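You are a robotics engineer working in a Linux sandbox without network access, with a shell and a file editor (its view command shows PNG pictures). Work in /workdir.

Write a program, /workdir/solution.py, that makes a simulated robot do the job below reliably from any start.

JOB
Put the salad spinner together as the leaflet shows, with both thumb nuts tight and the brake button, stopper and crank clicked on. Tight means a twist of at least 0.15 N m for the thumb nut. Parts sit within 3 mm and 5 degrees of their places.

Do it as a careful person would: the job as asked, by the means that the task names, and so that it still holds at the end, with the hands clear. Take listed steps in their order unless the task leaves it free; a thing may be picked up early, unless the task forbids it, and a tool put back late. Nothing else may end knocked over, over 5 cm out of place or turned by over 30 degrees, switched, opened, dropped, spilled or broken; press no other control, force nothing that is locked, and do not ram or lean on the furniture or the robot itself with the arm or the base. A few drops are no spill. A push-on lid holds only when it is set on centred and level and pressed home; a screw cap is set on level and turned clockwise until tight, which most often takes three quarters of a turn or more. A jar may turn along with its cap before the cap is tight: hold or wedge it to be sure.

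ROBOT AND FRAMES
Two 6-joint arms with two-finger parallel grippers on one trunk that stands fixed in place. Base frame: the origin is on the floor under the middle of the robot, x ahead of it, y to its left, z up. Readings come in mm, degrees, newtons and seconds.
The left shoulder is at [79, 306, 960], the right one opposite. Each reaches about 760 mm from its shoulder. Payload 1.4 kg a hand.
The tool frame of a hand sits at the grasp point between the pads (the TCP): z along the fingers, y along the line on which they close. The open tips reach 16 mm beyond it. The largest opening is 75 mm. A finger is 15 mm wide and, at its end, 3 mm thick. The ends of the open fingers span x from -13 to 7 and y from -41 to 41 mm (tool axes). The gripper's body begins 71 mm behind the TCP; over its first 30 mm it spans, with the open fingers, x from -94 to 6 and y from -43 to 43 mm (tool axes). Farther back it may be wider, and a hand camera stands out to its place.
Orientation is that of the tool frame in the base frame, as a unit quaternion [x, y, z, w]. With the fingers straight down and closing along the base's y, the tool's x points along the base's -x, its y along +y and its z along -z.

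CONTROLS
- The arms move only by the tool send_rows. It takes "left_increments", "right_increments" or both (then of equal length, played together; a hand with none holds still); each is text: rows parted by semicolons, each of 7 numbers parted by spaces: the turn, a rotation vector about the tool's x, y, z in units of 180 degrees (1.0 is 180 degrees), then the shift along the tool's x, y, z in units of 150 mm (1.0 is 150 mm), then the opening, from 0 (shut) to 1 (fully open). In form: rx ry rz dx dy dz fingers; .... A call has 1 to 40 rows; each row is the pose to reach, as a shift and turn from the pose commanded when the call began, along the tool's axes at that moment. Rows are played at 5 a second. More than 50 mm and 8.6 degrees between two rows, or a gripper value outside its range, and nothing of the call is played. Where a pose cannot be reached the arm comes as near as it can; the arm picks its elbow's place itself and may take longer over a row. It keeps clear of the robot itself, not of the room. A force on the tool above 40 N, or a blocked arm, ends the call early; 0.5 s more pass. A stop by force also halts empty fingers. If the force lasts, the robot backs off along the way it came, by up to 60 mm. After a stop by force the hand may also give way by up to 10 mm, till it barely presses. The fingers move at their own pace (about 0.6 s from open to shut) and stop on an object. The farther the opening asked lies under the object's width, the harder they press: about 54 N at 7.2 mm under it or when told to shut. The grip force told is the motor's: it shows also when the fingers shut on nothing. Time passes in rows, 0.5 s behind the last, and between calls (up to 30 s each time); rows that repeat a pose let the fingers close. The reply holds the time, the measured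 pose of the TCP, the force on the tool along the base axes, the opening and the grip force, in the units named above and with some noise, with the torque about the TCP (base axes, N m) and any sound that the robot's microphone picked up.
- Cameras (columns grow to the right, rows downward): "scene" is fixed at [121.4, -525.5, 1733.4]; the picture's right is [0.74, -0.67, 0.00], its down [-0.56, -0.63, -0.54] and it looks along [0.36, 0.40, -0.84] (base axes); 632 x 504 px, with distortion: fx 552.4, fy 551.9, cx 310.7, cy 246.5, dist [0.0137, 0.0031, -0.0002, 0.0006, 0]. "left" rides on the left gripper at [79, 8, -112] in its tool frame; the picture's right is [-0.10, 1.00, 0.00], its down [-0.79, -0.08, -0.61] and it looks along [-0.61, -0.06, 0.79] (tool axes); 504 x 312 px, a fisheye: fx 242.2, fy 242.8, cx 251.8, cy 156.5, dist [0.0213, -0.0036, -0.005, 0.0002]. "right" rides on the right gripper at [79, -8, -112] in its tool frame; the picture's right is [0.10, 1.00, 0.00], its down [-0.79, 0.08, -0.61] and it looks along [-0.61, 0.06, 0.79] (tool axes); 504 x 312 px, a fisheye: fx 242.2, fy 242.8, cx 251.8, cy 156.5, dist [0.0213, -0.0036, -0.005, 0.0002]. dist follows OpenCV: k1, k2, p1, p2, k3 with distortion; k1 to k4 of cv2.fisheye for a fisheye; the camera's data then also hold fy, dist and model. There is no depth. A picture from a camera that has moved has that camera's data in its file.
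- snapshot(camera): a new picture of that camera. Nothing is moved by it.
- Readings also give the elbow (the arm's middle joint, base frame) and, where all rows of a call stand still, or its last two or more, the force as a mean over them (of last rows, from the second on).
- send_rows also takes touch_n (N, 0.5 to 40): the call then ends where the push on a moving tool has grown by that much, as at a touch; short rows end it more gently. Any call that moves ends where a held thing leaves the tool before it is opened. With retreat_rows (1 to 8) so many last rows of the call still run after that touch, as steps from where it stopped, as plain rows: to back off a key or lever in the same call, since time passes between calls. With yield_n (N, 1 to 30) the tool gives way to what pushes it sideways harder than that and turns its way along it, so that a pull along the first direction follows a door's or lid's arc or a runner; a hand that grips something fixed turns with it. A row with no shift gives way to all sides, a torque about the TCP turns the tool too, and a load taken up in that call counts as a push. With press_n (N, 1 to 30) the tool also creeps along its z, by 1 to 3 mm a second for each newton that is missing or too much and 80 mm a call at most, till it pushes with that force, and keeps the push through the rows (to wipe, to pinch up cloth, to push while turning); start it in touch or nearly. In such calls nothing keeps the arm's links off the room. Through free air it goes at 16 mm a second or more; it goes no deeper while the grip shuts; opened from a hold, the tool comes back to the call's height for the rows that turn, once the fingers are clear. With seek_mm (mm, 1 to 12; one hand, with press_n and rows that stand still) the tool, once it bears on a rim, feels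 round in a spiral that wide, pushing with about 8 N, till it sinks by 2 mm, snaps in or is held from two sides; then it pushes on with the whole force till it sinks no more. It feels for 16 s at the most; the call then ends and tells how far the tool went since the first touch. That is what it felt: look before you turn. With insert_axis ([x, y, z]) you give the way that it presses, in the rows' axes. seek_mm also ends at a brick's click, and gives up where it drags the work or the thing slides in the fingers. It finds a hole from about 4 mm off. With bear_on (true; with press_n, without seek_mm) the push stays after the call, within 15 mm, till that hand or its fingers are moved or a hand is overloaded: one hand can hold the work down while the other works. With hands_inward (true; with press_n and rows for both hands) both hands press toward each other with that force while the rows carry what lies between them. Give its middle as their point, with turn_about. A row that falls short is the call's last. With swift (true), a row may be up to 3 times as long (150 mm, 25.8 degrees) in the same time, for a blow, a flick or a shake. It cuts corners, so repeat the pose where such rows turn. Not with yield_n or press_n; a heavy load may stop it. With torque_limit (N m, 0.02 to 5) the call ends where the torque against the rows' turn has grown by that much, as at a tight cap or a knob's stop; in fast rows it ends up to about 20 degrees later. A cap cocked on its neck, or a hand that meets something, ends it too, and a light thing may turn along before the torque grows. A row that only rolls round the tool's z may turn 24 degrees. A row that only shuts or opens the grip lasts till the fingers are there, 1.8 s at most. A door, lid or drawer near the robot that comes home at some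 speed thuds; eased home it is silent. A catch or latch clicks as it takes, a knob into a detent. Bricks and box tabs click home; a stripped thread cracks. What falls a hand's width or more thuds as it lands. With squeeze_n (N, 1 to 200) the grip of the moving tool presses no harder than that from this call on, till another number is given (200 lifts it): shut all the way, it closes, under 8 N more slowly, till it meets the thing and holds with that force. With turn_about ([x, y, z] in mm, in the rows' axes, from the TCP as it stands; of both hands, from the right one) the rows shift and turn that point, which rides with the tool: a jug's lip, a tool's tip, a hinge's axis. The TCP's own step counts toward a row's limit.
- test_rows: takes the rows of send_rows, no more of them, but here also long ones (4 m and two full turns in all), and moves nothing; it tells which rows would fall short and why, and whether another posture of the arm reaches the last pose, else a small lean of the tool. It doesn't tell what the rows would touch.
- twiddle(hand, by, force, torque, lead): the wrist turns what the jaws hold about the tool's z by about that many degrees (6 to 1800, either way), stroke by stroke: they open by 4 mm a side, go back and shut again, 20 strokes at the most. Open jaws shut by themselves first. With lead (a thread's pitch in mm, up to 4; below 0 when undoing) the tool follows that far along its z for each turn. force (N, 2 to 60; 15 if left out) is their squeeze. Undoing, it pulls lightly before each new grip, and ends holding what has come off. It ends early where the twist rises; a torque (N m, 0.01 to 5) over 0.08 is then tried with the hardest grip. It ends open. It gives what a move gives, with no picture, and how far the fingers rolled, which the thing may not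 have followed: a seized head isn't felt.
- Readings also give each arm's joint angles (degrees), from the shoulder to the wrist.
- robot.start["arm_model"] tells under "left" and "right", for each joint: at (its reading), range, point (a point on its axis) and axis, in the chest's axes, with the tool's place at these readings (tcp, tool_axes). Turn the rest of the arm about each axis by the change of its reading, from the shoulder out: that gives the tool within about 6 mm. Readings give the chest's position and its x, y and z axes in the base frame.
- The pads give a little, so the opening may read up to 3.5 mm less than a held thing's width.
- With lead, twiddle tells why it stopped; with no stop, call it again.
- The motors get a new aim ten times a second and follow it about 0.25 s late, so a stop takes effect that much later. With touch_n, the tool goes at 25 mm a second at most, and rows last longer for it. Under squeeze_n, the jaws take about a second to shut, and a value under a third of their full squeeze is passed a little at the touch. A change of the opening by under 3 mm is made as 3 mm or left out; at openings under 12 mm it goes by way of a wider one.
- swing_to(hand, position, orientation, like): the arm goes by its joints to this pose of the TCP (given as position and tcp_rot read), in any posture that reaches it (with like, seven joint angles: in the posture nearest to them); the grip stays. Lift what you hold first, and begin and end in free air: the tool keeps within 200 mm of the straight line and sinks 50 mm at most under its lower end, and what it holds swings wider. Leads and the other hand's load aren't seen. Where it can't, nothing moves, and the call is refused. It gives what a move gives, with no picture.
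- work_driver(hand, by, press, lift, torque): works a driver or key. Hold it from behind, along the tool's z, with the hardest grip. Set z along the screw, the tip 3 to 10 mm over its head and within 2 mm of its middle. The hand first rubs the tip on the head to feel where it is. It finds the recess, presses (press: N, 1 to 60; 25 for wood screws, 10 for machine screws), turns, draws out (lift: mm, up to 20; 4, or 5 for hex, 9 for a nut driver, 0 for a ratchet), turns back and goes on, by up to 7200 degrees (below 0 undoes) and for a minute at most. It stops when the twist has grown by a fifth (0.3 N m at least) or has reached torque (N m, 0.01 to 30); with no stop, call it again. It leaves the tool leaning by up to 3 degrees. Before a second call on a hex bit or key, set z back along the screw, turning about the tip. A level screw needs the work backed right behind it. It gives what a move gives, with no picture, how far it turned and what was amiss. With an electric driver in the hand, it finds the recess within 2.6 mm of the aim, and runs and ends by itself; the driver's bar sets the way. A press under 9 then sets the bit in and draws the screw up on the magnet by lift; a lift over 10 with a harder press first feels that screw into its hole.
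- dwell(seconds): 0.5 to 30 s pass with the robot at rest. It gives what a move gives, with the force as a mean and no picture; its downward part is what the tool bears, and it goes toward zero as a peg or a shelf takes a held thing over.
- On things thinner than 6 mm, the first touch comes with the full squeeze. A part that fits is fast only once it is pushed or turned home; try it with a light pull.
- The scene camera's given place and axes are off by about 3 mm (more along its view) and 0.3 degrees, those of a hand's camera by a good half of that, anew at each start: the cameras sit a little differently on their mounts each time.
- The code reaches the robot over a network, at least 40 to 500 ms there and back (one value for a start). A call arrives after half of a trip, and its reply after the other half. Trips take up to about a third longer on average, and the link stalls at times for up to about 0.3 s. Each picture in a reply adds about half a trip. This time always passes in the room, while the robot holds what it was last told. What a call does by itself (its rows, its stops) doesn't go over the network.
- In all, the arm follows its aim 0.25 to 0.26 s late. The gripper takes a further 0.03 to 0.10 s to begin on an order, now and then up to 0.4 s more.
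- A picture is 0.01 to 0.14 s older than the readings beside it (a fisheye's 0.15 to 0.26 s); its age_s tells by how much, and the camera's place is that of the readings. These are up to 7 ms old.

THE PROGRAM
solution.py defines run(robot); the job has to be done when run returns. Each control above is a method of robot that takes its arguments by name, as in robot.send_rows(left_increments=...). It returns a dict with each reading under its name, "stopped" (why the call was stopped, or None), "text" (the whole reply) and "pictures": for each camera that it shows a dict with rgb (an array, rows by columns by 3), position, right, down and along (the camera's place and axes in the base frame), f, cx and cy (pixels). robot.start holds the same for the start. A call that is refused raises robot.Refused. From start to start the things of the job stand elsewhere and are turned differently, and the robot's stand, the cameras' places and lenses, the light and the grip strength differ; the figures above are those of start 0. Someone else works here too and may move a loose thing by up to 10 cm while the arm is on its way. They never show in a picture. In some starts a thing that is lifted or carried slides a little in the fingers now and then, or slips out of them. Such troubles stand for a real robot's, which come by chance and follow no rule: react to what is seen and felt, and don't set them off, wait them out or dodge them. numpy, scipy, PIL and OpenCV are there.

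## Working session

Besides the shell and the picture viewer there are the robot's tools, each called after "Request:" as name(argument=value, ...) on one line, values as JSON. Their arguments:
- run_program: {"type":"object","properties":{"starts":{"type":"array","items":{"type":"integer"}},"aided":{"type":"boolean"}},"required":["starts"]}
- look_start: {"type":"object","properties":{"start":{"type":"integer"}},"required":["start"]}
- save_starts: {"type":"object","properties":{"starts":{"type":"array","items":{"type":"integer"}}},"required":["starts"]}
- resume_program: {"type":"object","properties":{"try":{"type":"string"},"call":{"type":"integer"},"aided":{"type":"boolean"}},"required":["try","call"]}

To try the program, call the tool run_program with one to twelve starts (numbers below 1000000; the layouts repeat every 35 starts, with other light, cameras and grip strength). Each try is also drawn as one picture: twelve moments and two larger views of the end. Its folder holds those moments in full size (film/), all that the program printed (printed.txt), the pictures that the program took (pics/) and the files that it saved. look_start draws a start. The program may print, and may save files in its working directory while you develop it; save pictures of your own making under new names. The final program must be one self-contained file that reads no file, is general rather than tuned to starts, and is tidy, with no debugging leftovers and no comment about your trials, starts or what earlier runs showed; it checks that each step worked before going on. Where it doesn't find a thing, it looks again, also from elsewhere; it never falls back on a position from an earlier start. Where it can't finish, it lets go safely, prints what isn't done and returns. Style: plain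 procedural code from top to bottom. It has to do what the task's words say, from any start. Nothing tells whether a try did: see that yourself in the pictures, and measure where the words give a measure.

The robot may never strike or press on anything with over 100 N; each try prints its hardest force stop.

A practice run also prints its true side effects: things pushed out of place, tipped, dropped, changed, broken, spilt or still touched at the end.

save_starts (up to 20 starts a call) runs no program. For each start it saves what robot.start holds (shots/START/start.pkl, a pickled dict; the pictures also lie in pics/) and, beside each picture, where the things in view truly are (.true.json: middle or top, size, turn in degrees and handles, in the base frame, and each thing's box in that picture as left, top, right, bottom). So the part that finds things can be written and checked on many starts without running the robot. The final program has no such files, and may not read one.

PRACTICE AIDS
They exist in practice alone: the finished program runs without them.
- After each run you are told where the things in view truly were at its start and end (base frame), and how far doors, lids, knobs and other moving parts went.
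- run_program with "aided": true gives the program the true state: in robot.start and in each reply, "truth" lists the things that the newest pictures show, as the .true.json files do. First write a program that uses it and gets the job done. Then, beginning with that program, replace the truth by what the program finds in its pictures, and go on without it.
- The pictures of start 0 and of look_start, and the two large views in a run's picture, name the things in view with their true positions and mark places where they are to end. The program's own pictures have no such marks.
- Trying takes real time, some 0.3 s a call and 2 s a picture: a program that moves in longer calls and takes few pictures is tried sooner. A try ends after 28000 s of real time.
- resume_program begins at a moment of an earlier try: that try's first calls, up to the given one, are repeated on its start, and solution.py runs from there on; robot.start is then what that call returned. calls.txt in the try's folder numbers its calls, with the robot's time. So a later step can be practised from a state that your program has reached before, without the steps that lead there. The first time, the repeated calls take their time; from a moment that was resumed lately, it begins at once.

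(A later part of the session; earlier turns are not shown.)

```bash
cd /workdir/dev; cat k.py c.py s.py f.py
```

```text
import math

import cv2
import numpy as np
from scipy import ndimage
from scipy.spatial import ConvexHull
from scipy.spatial.transform import Rotation

# ---------------------------------------------------------------- poses

DOWN = np.diag([-1.0, 1.0, -1.0])
UP = np.array([0.0, 0.0, 1.0])


def rot(axis, degrees):
    c, s = math.cos(math.radians(degrees)), math.sin(math.radians(degrees))
    if axis == "x":
        return np.array([[1, 0, 0], [0, c, -s], [0, s, c]])
    if axis == "y":
        return np.array([[c, 0, s], [0, 1, 0], [-s, 0, c]])
    return np.array([[c, -s, 0], [s, c, 0], [0, 0, 1]])


def pose(point=(0, 0, 0), axes=None):
    T = np.eye(4)
    T[:3, 3] = point
    if axes is not None:
        T[:3, :3] = axes
    return T


def inverse(T):
    return pose(-T[:3, :3].T @ T[:3, 3], T[:3, :3].T)


def apply(T, points):
    return np.asarray(points, float) @ T[:3, :3].T + T[:3, 3]


def turn_matrix(vector):
    return cv2.Rodrigues(np.radians(np.asarray(vector, float)))[0]


def turn_vector(axes):
    return Rotation.from_matrix(axes).as_rotvec(degrees=True)


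def shifted(T, shift):
    return pose(T[:3, 3] + shift, T[:3, :3])


def nudged(T, step):
    """T shifted by step[:3] and turned about its own origin by step[3:], in its parent's axes."""
    return pose(T[:3, 3] + step[:3], turn_matrix(step[3:]) @ T[:3, :3])


def difference(A, B):
    """The step that nudges B to A."""
    return np.r_[A[:3, 3] - B[:3, 3], turn_vector(A[:3, :3] @ B[:3, :3].T)]


def wrap(degrees):
    return (degrees + 180.0) % 360.0 - 180.0


def bearing(vector):
    return math.degrees(math.atan2(vector[1], vector[0]))


def hand_axes(heading, tilt):
    """Fingers down, leaning by tilt toward heading, with the camera behind them."""
    return rot("z", heading) @ rot("y", -tilt) @ DOWN


# ---------------------------------------------------------------- arm geometry

ARM_BASE = {"left": np.array([60.0, 300.0, 960.0]), "right": np.array([60.0, -300.0, 960.0])}
LINKS = np.array([[0, 0, 0], [20, 0, 0], [0, 0, 264], [245, 0, 60], [0, 0, -74], [0, 0, 0]], float)
JOINT_AXES = "zyyyxz"
TCP_IN_WRIST = pose([-44.0, 0.0, -166.3], DOWN)
JOINT_LOW = np.array([-148.0, -88.0, -88.0, -178.0, -88.0, -118.0])
JOINT_HIGH = np.array([148.0, 118.0, 85.0, -2.0, 88.0, 118.0])


def joints_of(reply, hand):
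    """The six joint readings, counted about the base's axes from the arm's square posture."""
    a = reply[hand + "_joint angles"]
    side = 1.0 if hand == "right" else -1.0
    return np.array([side * a[0], a[1], a[3] - 90.0, a[4] - 90.0, side * (90.0 - a[5]), -side * a[6]])


def chain(hand, q):
    """The TCP's pose, and a point on each joint's axis with that axis."""
    point, axes, points, spins = ARM_BASE[hand], np.eye(3), [], []
    for link, name, angle in zip(LINKS, JOINT_AXES, q):
        point = point + axes @ link
        points.append(point)
        spins.append(axes[:, "xyz".index(name)])
        axes = axes @ rot(name, angle)
    return pose(point, axes) @ TCP_IN_WRIST, np.array(points), np.array(spins)


def forward(hand, q):
    return chain(hand, q)[0]


def jacobian(hand, q):
    """Shift (mm) and turn (degrees) of the TCP for one degree of each joint."""
    T, points, spins = chain(hand, q)
    return np.vstack([np.radians(np.cross(spins, T[:3, 3] - points)).T, spins.T])


def solve_joints(hand, T):
    """The elbow-up joint angles for a pose of the TCP, or None beyond the arm's length."""
    wrist = T @ inverse(TCP_IN_WRIST)
    w = wrist[:3, 3] - ARM_BASE[hand]
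    swing = bearing(w)
    m = rot("z", -swing) @ wrist[:3, :3]
    pitch = math.atan2(m[0, 2], m[2, 2])
    side = -math.asin(max(-1.0, min(1.0, m[1, 2])))
    roll = math.atan2(m[1, 0], m[1, 1])
    out = math.hypot(w[0], w[1]) - 20.0 + 74.0 * math.sin(pitch)
    up = w[2] + 74.0 * math.cos(pitch)
    upper, fore, span = 264.0, math.hypot(245.0, 60.0), math.hypot(out, up)
    if not upper - fore + 30.0 < span < upper + fore:
        return None
    bend = math.acos((span ** 2 - upper ** 2 - fore ** 2) / (2 * upper * fore))
    shoulder = math.atan2(out, up) - math.atan2(fore * math.sin(bend), upper + fore * math.cos(bend))
    elbow = bend - math.atan2(245.0, 60.0)
    return np.r_[swing, np.degrees([shoulder, elbow, pitch - shoulder - elbow, side, roll])]


# ---------------------------------------------------------------- cameras

def camera_pose(picture):
    axes = np.column_stack([picture["right"], picture["down"], picture["along"]]).astype(float)
    u, _, vt = np.linalg.svd(axes)
    return pose(picture["position"], u @ vt)


def lens_curve(picture, angle):
    k, a2 = picture["dist"], angle * angle
    return angle * (1 + a2 * (k[0] + a2 * (k[1] + a2 * (k[2] + a2 * k[3]))))


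def project(picture, points):
    """Pixels of points given in a hand camera's axes."""
    points = np.asarray(points, float)
    side = np.maximum(np.hypot(points[..., 0], points[..., 1]), 1e-9)
    scale = lens_curve(picture, np.minimum(np.arctan2(side, points[..., 2]), 1.5)) / side
    return np.stack([picture["cx"] + picture["f"] * scale * points[..., 0],
                     picture["cy"] + picture["fy"] * scale * points[..., 1]], -1)


def sight_lines(picture, pixels):
    """Unit directions of pixels, in a hand camera's axes."""
    pixels = np.asarray(pixels, float)
    x, y = (pixels[..., 0] - picture["cx"]) / picture["f"], (pixels[..., 1] - picture["cy"]) / picture["fy"]
    radius = np.maximum(np.hypot(x, y), 1e-9)
    table = np.linspace(0, 1.5, 300)
    angle = np.interp(radius, lens_curve(picture, table), table)
    return np.stack([np.sin(angle) * x / radius, np.sin(angle) * y / radius, np.cos(angle)], -1)


# ---------------------------------------------------------------- solid models

def circle(radius, x=0.0, y=0.0):
    angles = np.linspace(0, 2 * math.pi, 24 if radius < 8 else 36 if radius < 30 else 96, endpoint=False)
    return np.column_stack([x + radius * np.cos(angles), y + radius * np.sin(angles)])


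def rounded_box(x0, x1, y0, y1, near=0.0, far=None):
    """A rectangle's outline, with the corners at x0 rounded by near and those at x1 by far."""
    far = near if far is None else far
    points = []
    for k, (x, y, radius) in enumerate([(x1, y1, far), (x0, y1, near), (x0, y0, near), (x1, y0, far)]):
        middle = np.array([x - radius * (1 if k in (0, 3) else -1), y - radius * (1 if k < 2 else -1)])
        for angle in np.radians(90 * k + np.linspace(0, 90, 7 if radius else 1)):
            points.append(middle + radius * np.array([math.cos(angle), math.sin(angle)]))
    return np.array(points)


def solid(colour, outline, bottom, top, upper_outline=None, edges="so"):
    """An upright convex solid. Edges to fit: s its silhouette, o the rim of its top, m a mere mark at its top."""
    upper_outline = outline if upper_outline is None else upper_outline
    n = len(outline)
    low, high = np.c_[outline, np.full(n, bottom)], np.c_[upper_outline, np.full(n, top)]
    normals = np.vstack([np.cross(np.roll(low, -1, 0) - low, high - low), UP, -UP])
    normals /= np.linalg.norm(normals, axis=1, keepdims=True)
    offsets = np.r_[np.sum(normals[:n] * low, 1), top, -bottom]
    index = np.arange(n)
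    starts, ends = np.vstack([high, low, low]), np.vstack([np.roll(high, -1, 0), np.roll(low, -1, 0), high])
    faces = np.vstack([np.c_[index, np.full(n, n)], np.c_[index, np.full(n, n + 1)], np.c_[index, np.roll(index, 1)]])
    counts = np.maximum(1, np.round(np.linalg.norm(ends - starts, axis=1) / 4.0)).astype(int)
    edge = np.repeat(np.arange(3 * n), counts)
    share = np.concatenate([(np.arange(count) + 0.5) / count for count in counts])
    return {"colour": colour, "edges": edges, "normals": normals, "offsets": offsets,
            "corners": np.vstack([low, high]), "middle": high.mean(0) - UP * min(1.0, (top - bottom) / 2),
            "points": starts[edge] + (ends - starts)[edge] * share[:, None], "along": (ends - starts)[edge],
            "faces": faces[edge], "on_rim": edge < n}


def screen(corners):
    """A convex piece of the gripper, which only hides things."""
    planes = ConvexHull(corners).equations
    return {"colour": "hand", "edges": "", "normals": planes[:, :3], "offsets": -planes[:, 3],
            "corners": np.array(corners, float)}


def finger_solids(side):
    tip = [(x, y, z) for x, y, z in [(7, -1, 18), (7, 3.5, 18), (-4, -1, 18), (-4, 3.5, 18),
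                                     (9, -1, -4), (9, 7.5, -4), (-24, -1, -4), (-24, 5, -4)]]
    root = tip[4:] + [(10, 25, -53), (10, 25, -70), (10, -1, -70), (-94, -1, -70), (-94, 12, -70), (-50, -1, -28)]
    return [screen([(x, side * y, z) for x, y, z in piece]) for piece in (tip, root)]


FINGERS = {side: finger_solids(side) for side in (-1, 1)}
PALM = [screen([(x, y, z) for x in (-94, 10) for y in (-62, 62) for z in (-150, -63)])]


def first_hits(scene, lines):
    """For sight lines from the camera: the depth of the first solid met, its colour and its number."""
    depth, number = np.full(len(lines), np.inf), np.full(len(lines), -1)
    colours = []
    for solids, T in scene:
        eye, local = inverse(T)[:3, 3], lines @ T[:3, :3]
        for piece in solids:
            colours.append(piece["colour"])
            if "m" in piece["edges"]:
                continue
            middle = piece["corners"].mean(0)
            reach = np.sum((piece["corners"] - middle) ** 2, 1).max()
            near = np.flatnonzero(np.sum((middle - eye) ** 2) - (local @ (middle - eye)) ** 2 < reach)
            slope = local[near] @ piece["normals"].T
            slope[slope == 0] = 1e-12
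            crossing = (piece["offsets"] - piece["normals"] @ eye) / slope
            enter = np.where(slope < 0, crossing, 0).max(1, initial=0)
            leave = np.where(slope > 0, crossing, np.inf).min(1, initial=np.inf)
            hit = (enter < leave) & (enter < depth[near])
            depth[near[hit]], number[near[hit]] = enter[hit], len(colours) - 1
    return depth, np.array(colours + [""])[number], number


def visible_edges(picture, solids, T, others):
    """Sample points on the edges of a model that the camera sees; T and the others' poses are in its axes."""
    eye = inverse(T)[:3, 3]
    found = {"point": [], "out": [], "crease": [], "colour": [], "source": []}
    for k, piece in enumerate(solids):
        if not piece["edges"]:
            continue
        facing = (piece["normals"] @ eye > piece["offsets"])[piece["faces"]]
        silhouette = (facing[:, 0] != facing[:, 1]) & ("s" in piece["edges"])
        crease = piece["on_rim"] & facing[:, 1] & (("m" in piece["edges"]) | (facing[:, 0] & ("o" in piece["edges"])))
        chosen = np.flatnonzero(silhouette | crease)
        out = np.cross(piece["points"][chosen] - eye, piece["along"][chosen])
        middle = np.where(crease[chosen, None], piece["points"][piece["on_rim"]].mean(0), piece["middle"])
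        out *= np.sign(np.sum(out * (piece["points"][chosen] - middle), 1))[:, None]
        found["point"].append(piece["points"][chosen])
        found["out"].append(out / np.maximum(np.linalg.norm(out, axis=1, keepdims=True), 1e-9))
        found["crease"].append(crease[chosen])
        found["colour"].append(np.full(len(chosen), piece["colour"], dtype="U8"))
        found["source"].append(np.c_[np.full(len(chosen), k), chosen])
    found = {key: np.concatenate(value) for key, value in found.items()}
    seen = apply(T, found["point"])
    distance = np.linalg.norm(seen, axis=1)
    pixel = project(picture, seen)
    normal = project(picture, seen + 0.2 * found["out"] @ T[:3, :3].T) - pixel
    normal /= np.maximum(np.linalg.norm(normal, axis=1, keepdims=True), 1e-9)
    probes = np.concatenate([pixel + step * normal for step in (-2.0, -0.5, 0.5, 2.5)])
    depth, colour, number = (a.reshape(4, -1) for a in first_hits([(solids, T)] + others, sight_lines(picture, probes)))
    height, width = picture["rgb"].shape[:2]
    good = np.all((pixel > 3) & (pixel < (width - 4, height - 4)), 1) & (seen[:, 2] > 0.46 * distance)
    good &= (depth[2] > distance - 3) & ~np.any((colour == "hand") & (depth < distance + 12), 0)
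    good &= found["crease"] | ((colour[1] == found["colour"]) & (colour[2] != found["colour"]) & (colour[3] != found["colour"]))
    good &= ~found["crease"] | ((depth[0] > distance - 6) & (depth[3] > distance - 6))
    found.update(pixel=pixel, normal=normal, behind=colour[3])
    return {key: value[good] for key, value in found.items()}


# ---------------------------------------------------------------- colours and edges

# Each colour is a stretch in the plane of log(red / green) and log(blue / green), from glossy to deep.
COLOURS = {
    "green": ((-0.36, -0.34), (-1.3, -1.2)), "lime": ((-0.16, -0.6), (-0.3, -1.7)),
    "yellow": ((0.1, -0.72), (0.2, -1.9)), "orange": ((0.42, -0.76), (0.65, -1.6)),
    "red": ((0.75, -0.12), (1.7, -0.5)), "blue": ((-0.2, 0.25), (-1.0, 0.8)),
    "brown": ((0.2, -0.17), (0.38, -0.42)), "white": ((0.0, 0.0), (0.01, -0.04)),
    "black": ((0.0, 0.02), (0.05, -0.03)), "steel": ((0.0, 0.0), (0.01, -0.04)),
}


def balanced(rgb):
    """The picture with the gripper's grey made neutral and the bright areas brought to one level."""
    image = rgb.astype(np.float32)
    grey = image[272:304, 190:320].mean((0, 1)) + 20.0
    image *= grey.mean() / grey
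    return image * (180.0 / max(60.0, float(np.percentile(image[:240, 30:474].max(2), 85))))


def likeness(colour, rgb):
    """From 0 to 1: how much balanced pixels look like the colour."""
    logs = np.log(np.maximum(rgb, 0) + 8.0)
    start, end = np.array(COLOURS[colour])
    offset, way = np.stack([logs[..., 0] - logs[..., 1], logs[..., 2] - logs[..., 1]], -1) - start, end - start
    offset -= np.clip(offset @ way / (way @ way), 0, 1)[..., None] * way
    match = np.exp(-np.sum(offset ** 2, -1) / (2 * (0.2 if colour == "red" else 0.11) ** 2))
    if colour == "white":
        match *= np.clip((rgb.max(-1) - 55.0) / 35.0, 0, 1)
    if colour == "black":
        match = np.maximum(match * np.clip((115.0 - rgb.max(-1)) / 35.0, 0, 1), np.clip((38.0 - rgb.max(-1)) / 12.0, 0, 1))
    return match


def sample(image, pixels):
    pixels = pixels.astype(np.float32)
    return cv2.remap(image, pixels[..., 0], pixels[..., 1], cv2.INTER_CUBIC, borderMode=cv2.BORDER_REPLICATE)


def find_edges(image, edges, reach):
    """How far along its normal the picture's edge lies from each model edge point, and a weight for it."""
    steps = np.arange(-reach - 3.0, reach + 3.25, 0.5)
    profile = sample(image, edges["pixel"][:, None] + steps[:, None] * edges["normal"][:, None])
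    slope = np.linalg.norm(profile[:, 7:-5] - profile[:, 5:-7], axis=2)
    before, after = (np.linalg.norm(profile[:, a:len(steps) - 12 + a] - profile[:, a - 2:len(steps) - 14 + a], axis=2) for a in (6, 8))
    steps = steps[6:-6]
    trust = np.ones_like(slope)
    for colour in set(edges["colour"][~edges["crease"]]):
        rows = (edges["colour"] == colour) & ~edges["crease"]
        match = likeness(colour, profile[rows])
        level = profile[rows].max(2)
        darker = np.clip(3.5 - 5 * level[:, 9:-3] / (level[:, 3:-9] + 1), 0, 1) * (colour == "green")
        outside = np.minimum(match[:, 11:-1], match[:, 9:-3]) * (1 - darker)
        trust[rows] = np.clip(np.maximum(match[:, 1:-11], match[:, 3:-9]) - outside, 0, 1)
    trust[edges["crease"]] = np.abs(steps) <= (2.0 if reach <= 3 else -1.0)
    score = np.minimum(slope, 30.0) * trust * (slope >= before) * (slope > after) * (1 - 0.4 * np.abs(steps) / reach)
    rows, best = np.arange(len(score)), score.argmax(1)
    peak, low, high = slope[rows, best], before[rows, best], after[rows, best]
    offset = steps[best] + 0.25 * (high - low) / np.maximum(2 * peak - low - high, 1e-6)
    weight = np.clip((peak - 4.0) / 10.0, 0, 1) * np.clip(2 * trust[rows, best] - 0.4, 0, 1) * (score[rows, best] > 0)
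    return np.where(weight > 0, offset, 0.0), weight


def fit(view, solids, place, spread, reaches, others):
    """Fits a model to the picture's edges.

    place(x) gives its pose in the camera's axes, and spread how far each x may lie from zero.
    Returns x, its covariance, and from 0 to 1 how much of the model's edges was found.
    """
    picture, spread = view["picture"], np.asarray(spread, float)
    x = np.zeros(len(spread))
    for reach in reaches:
        edges = visible_edges(picture, solids, place(x), others + view["hand"])
        if len(edges["pixel"]) < 8:
            return x, np.diag(spread ** 2), 0.0
        offset, weights = find_edges(view["image"], edges, reach)
        target = edges["pixel"] + offset[:, None] * edges["normal"]

        def misfit(x):
            return np.sum((project(picture, apply(place(x), edges["point"])) - target) * edges["normal"], 1)

        error = misfit(x)
        slopes = np.column_stack([(misfit(x + 0.01 * unit) - error) / 0.01 for unit in np.eye(len(x))])
        step = np.zeros(len(x))
        for scale in (0.6, 0.35, 0.25, 0.25):
            trust = weights / (1 + ((error + slopes @ step) / (scale * reach)) ** 2) ** 2 / (0.3 * reach) ** 2
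            information = slopes.T @ (slopes * trust[:, None]) + np.diag(spread ** -2)
            step = -np.linalg.solve(information, slopes.T @ (trust * error) + x / spread ** 2)
        x = x + step
    agree = (np.abs(misfit(x)) < 1.0) & (weights > 0.2)
    share = np.minimum(1.0, 20.0 / np.maximum(np.bincount(edges["source"][:, 0]), 1))[edges["source"][:, 0]]
    view["matches"] = [(edges, target, weights)]  #D
    return x, np.linalg.inv(information), float(share @ agree / (share.sum() + 2))
```

```bash
cd /workdir/dev; cat p.py m.py
```

```text
# ---------------------------------------------------------------- the parts

TABLE, TRAY, PEG = 740.0, 744.0, 750.0
WELL, PORT, DRIVE, IDLER, STUDS = (-54.0, 0.0), (36.0, -56.1), (54.0, 0.0), (22.0, 0.0), ((-12.0, 46.0), (-12.0, -46.0))


def mark(radius, height, x=0.0, y=0.0):
    return solid("mark", circle(radius, x, y), height - 1, height, edges="m")


def part(solids, colour, seed, area, levels, marker=None, bulk=None):
    """A model. It is sought as a patch of colour of about that area around seed; marker shows how it is turned."""
    bulk = [piece for piece in solids if piece["edges"] != "m"] if bulk is None else bulk
    return {"solids": solids, "colour": colour, "seed": np.array(seed, float), "area": area, "levels": levels,
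            "marker": marker, "bulk": bulk}


FORK = [solid("green", rounded_box(-16.7, 16.7, -98.3, -85.5), 80.8, 90, edges="s"),
        solid("green", rounded_box(9.4, 16.5, -98.5, -89.2), 90, 101, rounded_box(13, 16.6, -98.5, -89.2), "s"),
        solid("green", rounded_box(-16.5, -9.4, -98.5, -89.2), 90, 101, rounded_box(-16.6, -13, -98.5, -89.2), "s")]
BASKET_WALL = solid("white", circle(58.4), 0, 67, circle(72.4), "s")
PARTS = {
    "bowl": part([solid("green", circle(10.65), 5.8, 10, edges="s"), solid("green", circle(4), 10, 18, edges="s"),
                  mark(56.1, 1.1), mark(64.1, 1.9), mark(85.6, 90.7)] + FORK,
                 "green", (0, 0, 10), 360, [TABLE], ("green", [(x, -92, 88) for x in (-13, -5, 5, 13)]),
                 [solid("hand", circle(70), 0, 91, circle(87), "")] + FORK),
    "basket": part([BASKET_WALL], "white", (0, 0, 36), 11000, [TRAY, TABLE],
                   bulk=[BASKET_WALL, solid("white", circle(11), 60, 95, edges="")]),
    "lid": part([solid("green", circle(87.6), -0.3, 0, edges="s"),
                 solid("white", rounded_box(-9.9, 9.9, -100.1, -83.2), -3.2, 1.1, edges="s"),
                 solid("green", circle(10.8, *WELL), 0, 17.1, edges="o"), mark(6.85, 17.1, *WELL),
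                 solid("green", circle(11.35, *PORT), 0, 7.4, edges="o"), mark(8.3, 7.4, *PORT), mark(5, 0)]
                + [solid("steel", circle(2.7, *stud), 0, 15.2, edges="s") for stud in STUDS]
                + [solid("steel", circle(1.9, *pin), 0, 9.9, edges="s") for pin in (DRIVE, IDLER)],
                "green", (0, 0, 0), 17000, [TRAY + 10.4, TABLE + 10.4],
                ("white", [(x, y, 1) for x in (-5, 0, 5) for y in (-96, -90)])),
    "drive gear": part([solid("white", circle(22.2), 0.3, 10), solid("white", circle(4.1), 10, 31.7, edges="s")],
                       "white", (0, 0, 8), 1500, [PEG, TRAY, TABLE]),
    "idler gear": part([solid("blue", circle(10.05), 0.1, 9.9), mark(2.88, 9.9)], "blue", (0, 0, 5), 340, [PEG, TRAY, TABLE]),
    "pinion": part([solid("yellow", circle(12.0), 0.3, 10), mark(4.1, 10)], "yellow", (0, 0, 5), 470, [PEG, TRAY, TABLE]),
    "cover": part([solid("lime", rounded_box(-25.8, 79.8, -27.8, 27.8, 5.8, 17.4), 1, 17.5, edges="s"),
                   solid("lime", rounded_box(-21.9, -2.1, -56, 56), 1, 4.8, edges="s"), mark(4.87, 17.5, *DRIVE)]
                  + [mark(3.3, 4.8, *stud) for stud in STUDS],
                  "lime", (22, 0, 11), 6300, [TRAY, TABLE],
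                  ("lime", [(72, 0, 17), (66, 20, 17), (66, -20, 17), (-6, 50, 5), (-18, 50, 5), (-6, -50, 5), (-18, -50, 5)])),
    "first nut": part([solid("black", circle(12.15), 17.8, 27.7, edges="s"), solid("black", circle(7.15), 1.3, 17.8, edges="s")],
                      "black", (0, 0, 19), 600, [TRAY, TABLE]),
    "spring": part([solid("steel", circle(6.5), 0, 26, edges="")], "steel", (0, 0, 13), 300, [TABLE, TRAY]),
    "button": part([solid("red", circle(14.05), 0.8, 21.2)], "red", (0, 0, 11), 850, [TRAY, TABLE]),
    "stopper": part([solid("orange", circle(10.7), 8, 19.9, edges="s")], "orange", (0, 0, 14), 440, [TRAY, TABLE]),
    "crank": part([solid("white", circle(26.2), 1.2, 12), solid("lime", circle(6.2, 18, 0), 13.4, 34.9, edges="s")],
                  "white", (0, 0, 8), 1800, [TRAY, TABLE], ("lime", [(18, 0, 18), (18, 0, 25), (18, 0, 32)])),
    "left tray": part([solid("brown", rounded_box(-145, 145, -130, 130, 11.5), 0, 11.5, edges="s")], "brown", (0, 0, 4), 0, [TABLE]),
}
PARTS["lid"]["bulk"][0] = solid("green", circle(87.6), -11, -4, edges="")
PARTS["second nut"], PARTS["right tray"] = PARTS["first nut"], PARTS["left tray"]
LARGE = ("bowl", "basket", "lid", "cover")

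# Where each thing at rest was last seen, by name.
THINGS = {}


# ---------------------------------------------------------------- moving the arms

FRICTION = np.array([0.35, 1.45, 1.0, 0.7, 0.6, 0.6])
STIFFNESS = np.radians([80.0, 80.0, 80.0, 10.0, 10.0, 10.0])
SHAKE, WRIST = FRICTION * [1, 1, 1, -1, 1, -1], np.array([0, 0, 0, 1, 1, 1])
CRUISE = TABLE + 185.0
HAND_CORNERS = [(x, side * y, z) for side in (-1, 1) for x, y, z in ((10, 62, -71), (-94, 62, -71), (110, 35, -88), (110, 35, -130))]

# An arm's errors: six joint offsets, the shift and turn of its camera, the shoulder's give, and the shift of its
# TCP in a middle posture, where the offsets act by these levers.
ERROR_SPREAD = np.r_[1.0, 1.0, 1.2, [2.7] * 3, [1.6] * 3, [0.2] * 3, 0.05, [2.5] * 3]
LEVERS = jacobian("left", solve_joints("left", pose([400, 300, 850], DOWN)))[:3]
ARMS = {}


class Trouble(Exception):
    """A step went otherwise than planned."""


def new_arm():
    return {"errors": np.zeros(16), "command": None, "opening": 1.0, "reply": None, "held": None, "calibrated": False,
            "sag": np.array([0, 0.17, 0.17, 0, 0, 0])}


def joint_errors(errors, q):
    load = 8.4 * math.sin(math.radians(q[1])) + 3.5 * math.sin(math.radians(q[1] + q[2] + 76)) - 6.0
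    return errors[:6] + np.array([0, (0.06 + errors[12]) * load, 0, 0, 0, 0])


def true_tool(hand, q, errors=None):
    errors = ARMS[hand]["errors"] if errors is None else errors
    return shifted(forward(hand, q + joint_errors(errors, q)), errors[13:] - LEVERS @ errors[:6])


def joints_for(hand, T):
    """The joint readings that truly put the TCP at T, or None near a joint's limit or the robot's own body."""
    errors = ARMS[hand]["errors"]
    q = solve_joints(hand, shifted(T, LEVERS @ errors[:6] - errors[13:]))
    if q is None:
        return None
    q = q - joint_errors(errors, q)
    corners = apply(forward(hand, q), HAND_CORNERS)
    if np.any((corners[:, 0] < 172) & (corners[:, 2] < 860)) or (T[0, 3] < 240 and T[2, 3] < 880):
        return None
    if np.hypot(*(corners - ARM_BASE[hand])[:, :2].T).min() < 85:
        return None
    return q if np.all(q > JOINT_LOW + 2) and np.all(q < JOINT_HIGH - 2) and -66 < q[2] else None


def read_joints(hand):
    """The joint readings, refined by the finer reading of the TCP's position."""
    reply = ARMS[hand]["reply"]
    q = joints_of(reply, hand)
    levers = jacobian(hand, q)[:3]
    return q + levers.T @ np.linalg.solve(levers @ levers.T + 10 * np.eye(3), reply[hand + "_position"] - forward(hand, q)[:3, 3])


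def aim(hand):
    return true_tool(hand, ARMS[hand]["command"])


def rows_text(steps, opening):
    return "; ".join(" ".join("%.7f" % v for v in (*turn_vector(D[:3, :3]) / 180, *D[:3, 3] / 150, opening)) for D in steps)


def play(robot, hand, rows, **options):
    """Runs the arm through rows of joint angles."""
    arm = ARMS[hand]
    fine = [arm["command"]]
    for q in rows:
        step = difference(forward(hand, q), forward(hand, fine[-1]))
        count = int(max(np.linalg.norm(step[:3]) / 49, np.linalg.norm(step[3:]) / 8.4)) + 1
        fine += list(np.linspace(fine[-1], q, count + 1)[1:])
    for first in range(1, len(fine), 40):
        origin, batch = inverse(forward(hand, arm["command"])), fine[first:first + 40]
        text = rows_text([origin @ forward(hand, q) for q in batch], arm["opening"])
        arm["reply"] = robot.send_rows(**{hand + "_increments": text}, **options)
        arm["command"] = batch[-1]
        robot.note(cmd=arm["command"], hand=hand)  #D
        if arm["reply"]["stopped"] or "out of reach" in arm["reply"]["text"]:
            arm["command"] = read_joints(hand)
            raise Trouble("the %s arm was stopped: %s" % (hand, arm["reply"]["stopped"] or "out of reach"))


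def swing(robot, hand, q):
    """Goes to joint angles from any commanded pose."""
    T = forward(hand, q)
    ARMS[hand]["reply"] = reply = robot.swing_to(hand=hand, position=T[:3, 3].tolist(),
                                                 orientation=Rotation.from_matrix(T[:3, :3]).as_quat().tolist())
    if reply["stopped"]:
        raise Trouble("the %s arm was stopped: %s" % (hand, reply["stopped"]))
    ARMS[hand]["command"] = q


def straight(hand, A, B):
    """Joint angles along the straight way from one pose of the TCP to another."""
    step = difference(B, A)
    count = int(max(np.linalg.norm(step[:3]) / 15, np.linalg.norm(step[3:]) / 5)) + 1
    way = [joints_for(hand, nudged(A, step * (k + 1) / count)) for k in range(count)]
    if way[-1] is None:
        raise Trouble("the %s arm can't reach its aim" % hand)
    return [q for q in way if q is not None]


def paced(hand, way, pace=32.0):
    """Rows along a way of joint angles that starts at the commanded ones, easing in and out."""
    way = np.array([ARMS[hand]["command"]] + list(way))
    steps = [difference(forward(hand, b), forward(hand, a)) for a, b in zip(way, way[1:])]
    marks = np.cumsum([0] + [1e-6 + max(np.linalg.norm(s[:3]), 5 * np.linalg.norm(s[3:])) / pace for s in steps])
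    count = int(marks[-1]) + 3
    speed = np.minimum(np.minimum(np.arange(1, count + 1), np.arange(count, 0, -1)), 3)
    return [np.array([np.interp(s, marks, angles) for angles in way.T]) for s in np.cumsum(speed) / speed.sum() * marks[-1]]


def raised(hand, T, height):
    """T brought up to a height, and toward the arm's base as far as the reach there asks for."""
    T = shifted(T, UP * max(0.0, height - T[2, 3]))
    inward = rot("z", bearing(ARM_BASE[hand] - T[:3, 3]))[:, 0]
    return next((P for P in (shifted(T, inward * pull) for pull in range(0, 120, 8)) if joints_for(hand, P) is not None), T)


def way_over(hand, T, height):
    """Up to a height, across, and down to T."""
    here = aim(hand)
    up, over = raised(hand, here, height), raised(hand, T, height)
    rise = straight(hand, here, up) if up[2, 3] > here[2, 3] else [ARMS[hand]["command"]]
    return rise + list(np.linspace(rise[-1], straight(hand, over, over)[0], 9)[1:]) + straight(hand, over, T)


def leading(hand, rows):
    """The rows with each joint led by its friction, so that the arm doesn't trail them."""
    steps = np.diff([ARMS[hand]["command"]] + rows, axis=0)
    lead, led = np.zeros(6), []
    for q, step in zip(rows, steps):
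        lead = np.clip(lead + 4 * step, -0.85 * FRICTION, 0.85 * FRICTION)
        led.append(q + lead)
    return led + led[-1:] + rows[-1:]


def settling(q, joints=1, size=1.6, count=12):
    """Rows that shake the joints ever less about q, so that friction leaves them close to it."""
    sizes = np.linspace(size, 0.7, count) * (-1) ** np.arange(count)
    return [q + SHAKE * joints * sizes[0] / 2] + [q + SHAKE * joints * size for size in np.repeat(sizes, 2)[1:]] + [q]


def travel(robot, hand, T, height=CRUISE):
    play(robot, hand, leading(hand, paced(hand, way_over(hand, T, height))))


def move(robot, hand, T, pace=20.0):
    play(robot, hand, leading(hand, paced(hand, straight(hand, aim(hand), T), pace)))


def arrive(robot, hand, goal, tolerance=1.3):
    """Settles the arm on joint angles that it is near to."""
    arm = ARMS[hand]
    for _ in range(3):
        play(robot, hand, settling(goal - arm["sag"], size=1.5, count=10))
        miss = read_joints(hand) - goal
        arm["sag"] = arm["sag"] + miss * [0.3, 0.6, 0.6, 0.3, 0.3, 0.3]
        print('  arrive',(jacobian(hand, goal)[:3] @ miss).round(1))  #D
        if np.linalg.norm(jacobian(hand, goal)[:3] @ miss * [1, 1, 0.7]) < tolerance:
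            break


def set_fingers(robot, hand, width, rows=4, **options):
    ARMS[hand]["opening"] = min(1.0, width / 75.0)
    play(robot, hand, [ARMS[hand]["command"]] * rows, **options)
    return ARMS[hand]["reply"][hand + "_finger_gap"]


def rest_pose(hand):
    return pose([270.0, ARM_BASE[hand][1] * 1.25, TABLE + 250], DOWN)
```

```bash
cd /workdir/dev; cat v.py g.py j1.py
```

```text
# ---------------------------------------------------------------- looking

def camera_mount(side):
    u, _, vt = np.linalg.svd([[side * 0.0975, -0.7868, -0.6094], [0.9952, side * 0.077, side * 0.06], [0, -0.6123, 0.7906]])
    return pose([79.0, -7.9 * side, -112.3], u @ vt)


MOUNT = {"left": camera_mount(-1), "right": camera_mount(1)}


def true_mount(hand, errors=None):
    return nudged(np.eye(4), (ARMS[hand]["errors"] if errors is None else errors)[6:12]) @ MOUNT[hand]


def pose_view(view):
    """Sets the view's camera and the gripper in front of it by what is known of the arm's errors."""
    hand = view["side"]
    view["tool"] = true_tool(hand, view["joints"])
    view["camera"] = view["tool"] @ true_mount(hand)
    tool = inverse(true_mount(hand))
    view["hand"] = [(FINGERS[s], tool @ pose([0, s * view["gap"] / 2, 0])) for s in (-1, 1)] + [(PALM, tool)]
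    return view


def look(robot, hand):
    picture = robot.snapshot(camera=hand)["pictures"][hand]
    joints = solve_joints(hand, camera_pose(picture) @ inverse(MOUNT[hand]))
    return pose_view({"picture": picture, "image": balanced(picture["rgb"]), "side": hand,
                      "joints": read_joints(hand) if joints is None else joints,
                      "gap": ARMS[hand]["reply"][hand + "_finger_gap"]})


def pixel_lines(view):
    """For each pixel: its sight line in the base's axes, and whether the gripper leaves it free."""
    if "free" not in view:
        height, width = view["image"].shape[:2]
        view["lines"] = sight_lines(view["picture"], np.stack(np.meshgrid(np.arange(width), np.arange(height)), -1))
        coarse = view["lines"][1::3, 1::3]
        hidden = (first_hits(view["hand"], coarse.reshape(-1, 3))[2] >= 0).reshape(coarse.shape[:2])
        hidden = cv2.resize(ndimage.binary_dilation(hidden).astype(np.uint8), (width, height), interpolation=cv2.INTER_NEAREST)
        view["free"] = (hidden == 0) & (view["lines"][..., 2] > 0.5)
    return view["lines"] @ view["camera"][:3, :3].T, view["free"]


def colour_map(view, colour):
    if colour not in view:
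        view[colour] = (likeness(colour, cv2.GaussianBlur(view["image"], (0, 0), 0.8)) * pixel_lines(view)[1]).astype(np.float32)
    return view[colour]


def map_at(view, values, points):
    """A map of the picture, read at points of the room; zero outside the picture."""
    pixels = project(view["picture"], apply(inverse(view["camera"]), points))
    return ndimage.map_coordinates(values, [pixels[..., 1], pixels[..., 0]], order=1)


def patches(view, colour, height):
    """Patches of a colour: where each would lie at that height, and its area as the camera faces it."""
    lines, _ = pixel_lines(view)
    mask = (colour_map(view, colour) > 0.5) & (lines[..., 2] < -0.3)
    labels, count = ndimage.label(mask)
    reach = (height - view["camera"][2, 3]) / lines[mask][:, 2]
    points, areas = view["camera"][:3, 3] + reach[:, None] * lines[mask], (reach / view["picture"]["f"]) ** 2
    total = np.bincount(labels[mask], areas, count + 1)[1:]
    middles = np.column_stack([np.bincount(labels[mask], areas * points[:, k], count + 1)[1:] for k in range(3)])
    return list(zip(middles / np.maximum(total, 1e-9)[:, None], total))


def hiding(view, name):
    """The other things that may hide the named one, with their poses in the camera's axes."""
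    eye, held = inverse(view["camera"]), ARMS[view["side"]]["held"]
    inside = name in THINGS and "bowl" in THINGS and np.linalg.norm((THINGS[name] - THINGS["bowl"])[:2, 3]) < 80
    others = [(FORK if other == "bowl" and inside else PARTS[other]["bulk"], eye @ T) for other, T in THINGS.items()
              if other != name and "tray" not in other]
    return others + ([(PARTS[held[0]]["bulk"], eye @ view["tool"] @ held[1])] if held and held[0] != name else [])


def sighting(view, name, guess, spread, reaches=(10, 6, 3, 2, 2)):
    """Fits one thing near a guess: its pose, the covariance of that, and how well the picture bears it out."""
    eye = inverse(view["camera"])
    x, covariance, quality = fit(view, PARTS[name]["solids"], lambda x: eye @ nudged(guess, x), spread, reaches, hiding(view, name))
    robot_debug(view, name, quality)  #D
    return {"pose": nudged(guess, x), "covariance": covariance, "quality": quality, "view": view, "name": name}


def leeway(view, name, shift):
    """How far a fit may take a thing from its guess."""
    if not ARMS[view["side"]]["calibrated"]:
        return [25, 25, 20, 5, 5, 12 if PARTS[name]["marker"] else 0.01]
    return [shift, shift] + ([4.0, 1.0, 1.0] if name in LARGE else [0.01] * 3) + [8 if PARTS[name]["marker"] else 0.01]


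def turned_guesses(view, name, point):
    """The likeliest poses of a thing whose patch of colour lies at point."""
    model = PARTS[name]
    if not model["marker"]:
        return [pose(point - model["seed"])]
    colour, spots = model["marker"]
    slack = np.linspace(-16, 16, 9) * (name in LARGE) * (0.5 if name == "bowl" and ARMS[view["side"]]["calibrated"] else 1)
    shifts = np.array([(x, y, 0) for x in slack for y in slack])
    turns = np.arange(0, 360, 4)
    points = np.array([(spots - model["seed"]) @ rot("z", turn).T for turn in turns])[:, None] + shifts[None, :, None] + point
    scores = map_at(view, colour_map(view, colour), points).mean(2)
    beside = round(600 / np.linalg.norm(spots - model["seed"], axis=1).mean())
    scores -= 0.4 * (np.roll(scores, beside, 0) + np.roll(scores, -beside, 0))
    scores *= 1 - np.linalg.norm(shifts, axis=1) / 80
    best = scores.max(1)
    peaks = np.flatnonzero((best == ndimage.maximum_filter1d(best, 11, mode="wrap")) & (best > max(0.3, 0.6 * best.max())))
    return [pose(point + shifts[scores[k].argmax()], rot("z", turns[k])) @ pose(-model["seed"])
            for k in sorted(peaks, key=lambda k: -best[k])[:3]]


def search_picture(view, name):
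    """All sightings of a thing that a picture offers, the best first."""
    model, found = PARTS[name], []
    for point, area in patches(view, model["colour"], model["levels"][0] + model["seed"][2]):
        distance = np.linalg.norm(point - view["camera"][:3, 3])
        if 0.35 < area / model["area"] < 2.0 and distance < (560 if name in LARGE else 420) and 170 < point[0] < 760:
            for guess in turned_guesses(view, name, point):
                seen = sighting(view, name, guess, leeway(view, name, 12), (20, 14, 9, 5, 3, 2, 2) if name in LARGE else (6, 4, 3, 2, 2))
                if seen["quality"] > 0.6:
                    found.append(seen)
    return sorted(found, key=lambda seen: -seen["quality"])


def marker_shows(seen):
    if not PARTS[seen["name"]]["marker"]:
        return True
    colour, spots = PARTS[seen["name"]]["marker"]
    return map_at(seen["view"], colour_map(seen["view"], colour), apply(seen["pose"], spots)).mean() > 0.3


def sight(view, name, shift=6.0):
    """A sighting of a thing: where it was, else anywhere in the picture. None where it doesn't show."""
    found = []
    if name in THINGS:
        reaches = (10, 6, 3, 2, 2) if ARMS[view["side"]]["calibrated"] else (20, 14, 9, 5, 3, 2, 2)
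        found.append(sighting(view, name, THINGS[name], leeway(view, name, shift), reaches))
        if found[0]["quality"] > (0.65 if name in LARGE else 0.5) and marker_shows(found[0]):
            return found[0]
    kin = [T for other, T in THINGS.items() if other != name and PARTS[other]["colour"] == PARTS[name]["colour"]
           and 0.4 < PARTS[other]["area"] / PARTS[name]["area"] < 2.5]
    found += [seen for seen in search_picture(view, name) if all(np.linalg.norm((seen["pose"] - T)[:2, 3]) > 20 for T in kin)]
    return max((seen for seen in found if seen["quality"] > 0.6), key=lambda seen: seen["quality"], default=None)


def upright(T, height=None):
    return pose(T[:3, 3] if height is None else np.r_[T[:2, 3], height], rot("z", bearing(T[:3, 0])))


# ---------------------------------------------------------------- finding the arms' errors

def placed(seen, errors=None):
    """Where a sighting puts its thing, given the arm's errors."""
    hand = seen["view"]["side"]
    return true_tool(hand, seen["view"]["joints"], errors) @ true_mount(hand, errors) @ seen["in camera"]


def spells_of_rest(sightings, jump):
    """Groups the sightings of each thing; a new group begins where the thing seems to have been moved."""
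    groups = []
    for name in sorted({seen["name"] for seen in sightings}):
        last = None
        for seen in [seen for seen in sightings if seen["name"] == name]:
            point = placed(seen)[:2, 3]
            if last is None or np.linalg.norm(point - last) > jump:
                groups.append([])
            groups[-1].append(seen)
            last = point
    return groups


def calibrate(sightings):
    """Finds the errors of both arms from sightings of large things that stand level at known heights."""
    for jump, scale in ((math.inf, 8.0), (40.0, 5.0), (14.0, 3.0), (10.0, 3.0)):
        groups = spells_of_rest(sightings, jump)
        errors = np.r_[ARMS["left"]["errors"], ARMS["right"]["errors"], np.zeros(3 * len(groups))]
        firmness = np.r_[ERROR_SPREAD, ERROR_SPREAD, np.full(3 * len(groups), 100.0)] ** -2
        information, gradient = np.diag(firmness), firmness * errors
        for k, group in enumerate(groups):
            name, poses = group[0]["name"], [placed(seen) for seen in group]
            THINGS[name] = upright(pose(np.median([T[:3, 3] for T in poses], 0), np.median([T[:3, :3] for T in poses], 0)),
                                   PARTS[name]["levels"][0])
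            for seen, T in zip(group, poses):
                hand, kept = seen["view"]["side"], 6 if PARTS[name]["marker"] else 5
                noise = seen["covariance"] + np.diag([0.7, 0.7, 0.7, 0.15, 0.15, 0.15]) ** 2
                whiten = np.linalg.inv(np.linalg.cholesky(noise[:kept, :kept]))
                slopes, first = np.zeros((6, len(errors))), 0 if hand == "left" else 16
                slopes[:, first:first + 16] = np.column_stack(
                    [difference(placed(seen, ARMS[hand]["errors"] + 0.01 * unit), T) / 0.01 for unit in np.eye(16)])
                slopes[[0, 1, 5], 32 + 3 * k + np.arange(3)] = -1
                error, slopes = whiten @ difference(T, THINGS[name])[:kept], whiten @ slopes[:kept]
                seen["misfit"] = np.linalg.norm(error)
                trust = 1 / (1 + (seen["misfit"] / scale) ** 2)
                information, gradient = information + trust * slopes.T @ slopes, gradient + trust * slopes.T @ error
        errors = errors - np.linalg.solve(information, gradient)
        ARMS["left"]["errors"], ARMS["right"]["errors"] = errors[:16], errors[16:32]


# ---------------------------------------------------------------- choosing poses

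def surface_points(corners, spacing):
    """Points along all lines between the corners of a convex piece that lie on its surface."""
    corners = np.array(corners, float)
    pairs = {tuple(sorted((face[k], face[k - 1]))) for face in ConvexHull(corners).simplices for k in range(3)}
    return np.vstack([np.linspace(corners[a], corners[b], int(np.linalg.norm(corners[a] - corners[b]) / spacing) + 2) for a, b in pairs])


FINGER_POINTS = np.vstack([
    surface_points([(7, 0, 16), (7, 3, 16), (-4, 0, 16), (-4, 3, 16), (9, 0, -4), (9, 7, -4), (-24, 0, -4), (-24, 5, -4)], 5),
    surface_points([(9, 0, -4), (9, 7, -4), (-24, 0, -4), (10, 24, -53), (10, 24, -70), (-94, 0, -70), (-94, 12, -70)], 12)])
BODY_POINTS = np.vstack([surface_points([(x, y, z) for x in (-94, 10) for y in (-46, 46) for z in (-71, -130)], 15),
                         surface_points([(x, y, z) for x in (10, 105) for y in (-30, 30) for z in (-92, -135)], 15)])


def clearance(T, width, ignored=()):
    """How far the hand at T, opened so wide, stays from all known things; its upper parts count as 8 mm nearer."""
    finger = FINGER_POINTS + (0, width / 2, 0)
    points = np.vstack([finger, finger * (1, -1, 1), BODY_POINTS])
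    margins = np.clip(-points[:, 2] / 6, 0, 8)
    points = apply(T, points)
    least = min(30.0, (points[:, 2] - margins)[margins > 0].min() - TRAY)
    for name, place in THINGS.items():
        if name not in ignored and "tray" not in name:
            local = apply(inverse(place), points)
            for piece in PARTS[name]["bulk"]:
                near = np.all((local > piece["corners"].min(0) - 38) & (local < piece["corners"].max(0) + 38), 1)
                if near.any():
                    least = min(least, ((local[near] @ piece["normals"].T - piece["offsets"]).max(1) - margins[near]).min())
    return least


def strain(hand, T):
    """A cost that grows as the arm nears its limits; infinite beyond them."""
    q = joints_for(hand, T)
    if q is None:
        return math.inf
    room = np.minimum(q - JOINT_LOW, JOINT_HIGH - q)
    return (max(0.0, -35 - q[2]) / 10) ** 2 + np.sum((np.maximum(0, 20 - room) / 8) ** 2) + (q[4] / 40) ** 2 + (q[5] / 90) ** 2


def in_plain_view(eye, point, ignored):
    line = (point - eye) / np.linalg.norm(point - eye)
    scene = [(PARTS[name]["bulk"], shifted(T, -eye)) for name, T in THINGS.items() if name not in ignored]
    return first_hits(scene, line[None])[0][0] > np.linalg.norm(point - eye) - 25


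def viewpoint(hand, point, turn=0.0, tilt=10.0, distance=220.0, ignored=()):
    """A pose of the hand that shows point above the fingers: turned so far from the arm's own way, if it can be."""
    ahead, choices = bearing(point - ARM_BASE[hand]), []
    for more_turn in (0, -15, 15, -30, 30, -50, 50, -75, 75):
        for lean in range(-10, 45, 10):
            axes = hand_axes(ahead + turn + more_turn, lean)
            for rise in (15, 21, 27):
                for farther in (0, 30, 60, 100, 150):
                    eye = point - axes @ rot("y", -rise) @ UP * (distance + farther)
                    T = pose(eye - axes @ MOUNT[hand][:3, 3], axes)
                    cost = (more_turn / 15) ** 2 + ((lean - tilt) / 12) ** 2 + ((rise - 19) / 6) ** 2 + (farther / 35) ** 2
                    choices.append((cost + strain(hand, T) / 2 if T[0, 3] > 190 else math.inf, len(choices), T, eye))
    for cost, _, T, eye in sorted(choices):
        if cost < math.inf and T[2, 3] > TABLE + 55:
            if clearance(T, 75) > 18 and in_plain_view(eye, point, ignored):
                return T
    raise Trouble("the %s hand finds no place to look from" % hand)


def go(robot, hand, T):
    """Travels to T by the lowest way that is clear."""
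    height = CRUISE
    if ARMS[hand]["held"] is None:
        width, least = 75 * ARMS[hand]["opening"], min(aim(hand)[2, 3], T[2, 3])
        needed = min(15.0, clearance(aim(hand), width) - 1, clearance(T, width) - 1)
        height = next((level for level in np.arange(least, CRUISE, 35.0)
                       if all(clearance(true_tool(hand, q), width) > needed for q in way_over(hand, T, level))), CRUISE)
    travel(robot, hand, T, height)


# ---------------------------------------------------------------- the survey

SIDE = {"left": ("cover", "basket", "drive gear", "idler gear", "pinion"),
        "right": ("lid", "crank", "button", "stopper", "first nut", "second nut")}


def outlooks(hand):
    """Poses high over the table that between them show all of it on this hand's side."""
    poses = []
    for inward, radius, height, tilt in ((0, 310, 260, 5), (38, 380, 250, 10), (33, 520, 230, 30), (0, 450, 230, 20),
                                         (0, 230, 220, -10), (50, 290, 210, -10), (-28, 350, 230, 10)):
        heading = -inward * np.sign(ARM_BASE[hand][1])
        point = np.r_[ARM_BASE[hand][:2], TABLE + height] + radius * rot("z", heading)[:, 0]
        poses.append(raised(hand, pose(point, hand_axes(heading, tilt)), 0))
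    return poses


def note_large_things(view, sightings):
    """Adds what a picture shows of the large things to the sightings, and calibrates the arms by them."""
    for name in ["bowl"] + [name for name in SIDE[view["side"]] if name in LARGE]:
        seen = sight(view, name)
        if seen and np.sqrt(np.diag(seen["covariance"])[:5]).max() < 3:
            seen["in camera"] = inverse(view["camera"]) @ seen["pose"]
            sightings.append(seen)
    if sightings:
        calibrate(sightings)


def survey(robot, hand, sightings):
    """Finds the large things on one side and learns the arm's errors by looking at them from several ways."""
    views, main = [], SIDE[hand][0]
    for T in outlooks(hand):
        if len(views) < 3 or main not in THINGS or "bowl" not in THINGS:
            travel(robot, hand, T)
            views.append(look(robot, hand))
            note_large_things(views[-1], sightings)
    if main not in THINGS or "bowl" not in THINGS:
        raise Trouble("the %s or the bowl wasn't found" % main)
    side = np.sign(ARM_BASE[hand][1])
    for name, turn, tilt, distance in (("bowl", 0, 10, 300), ("bowl", 50, 0, 280), ("bowl", -40, 25, 260), (main, -55, 0, 250),
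                                       (main, 0, 30, 200), (main, 55, 10, 220), (main, 0, -10, 260)):
        point = apply(THINGS[name], PARTS[name]["seed"]) + UP * (30 if name == "bowl" else 0)
        T = viewpoint(hand, point, turn * side, tilt, distance, [name])
        travel(robot, hand, raised(hand, T, TABLE + 140), TABLE + 140)
        views.append(look(robot, hand))
        note_large_things(views[-1], sightings)
    ARMS[hand]["calibrated"] = True
    travel(robot, hand, rest_pose(hand))
    return views


def start_arms(robot):
    for hand in ("left", "right"):
        ARMS[hand] = new_arm()
        ARMS[hand]["reply"] = robot.start
    for hand in ARMS:
        swing(robot, hand, joints_for(hand, rest_pose(hand)))
```

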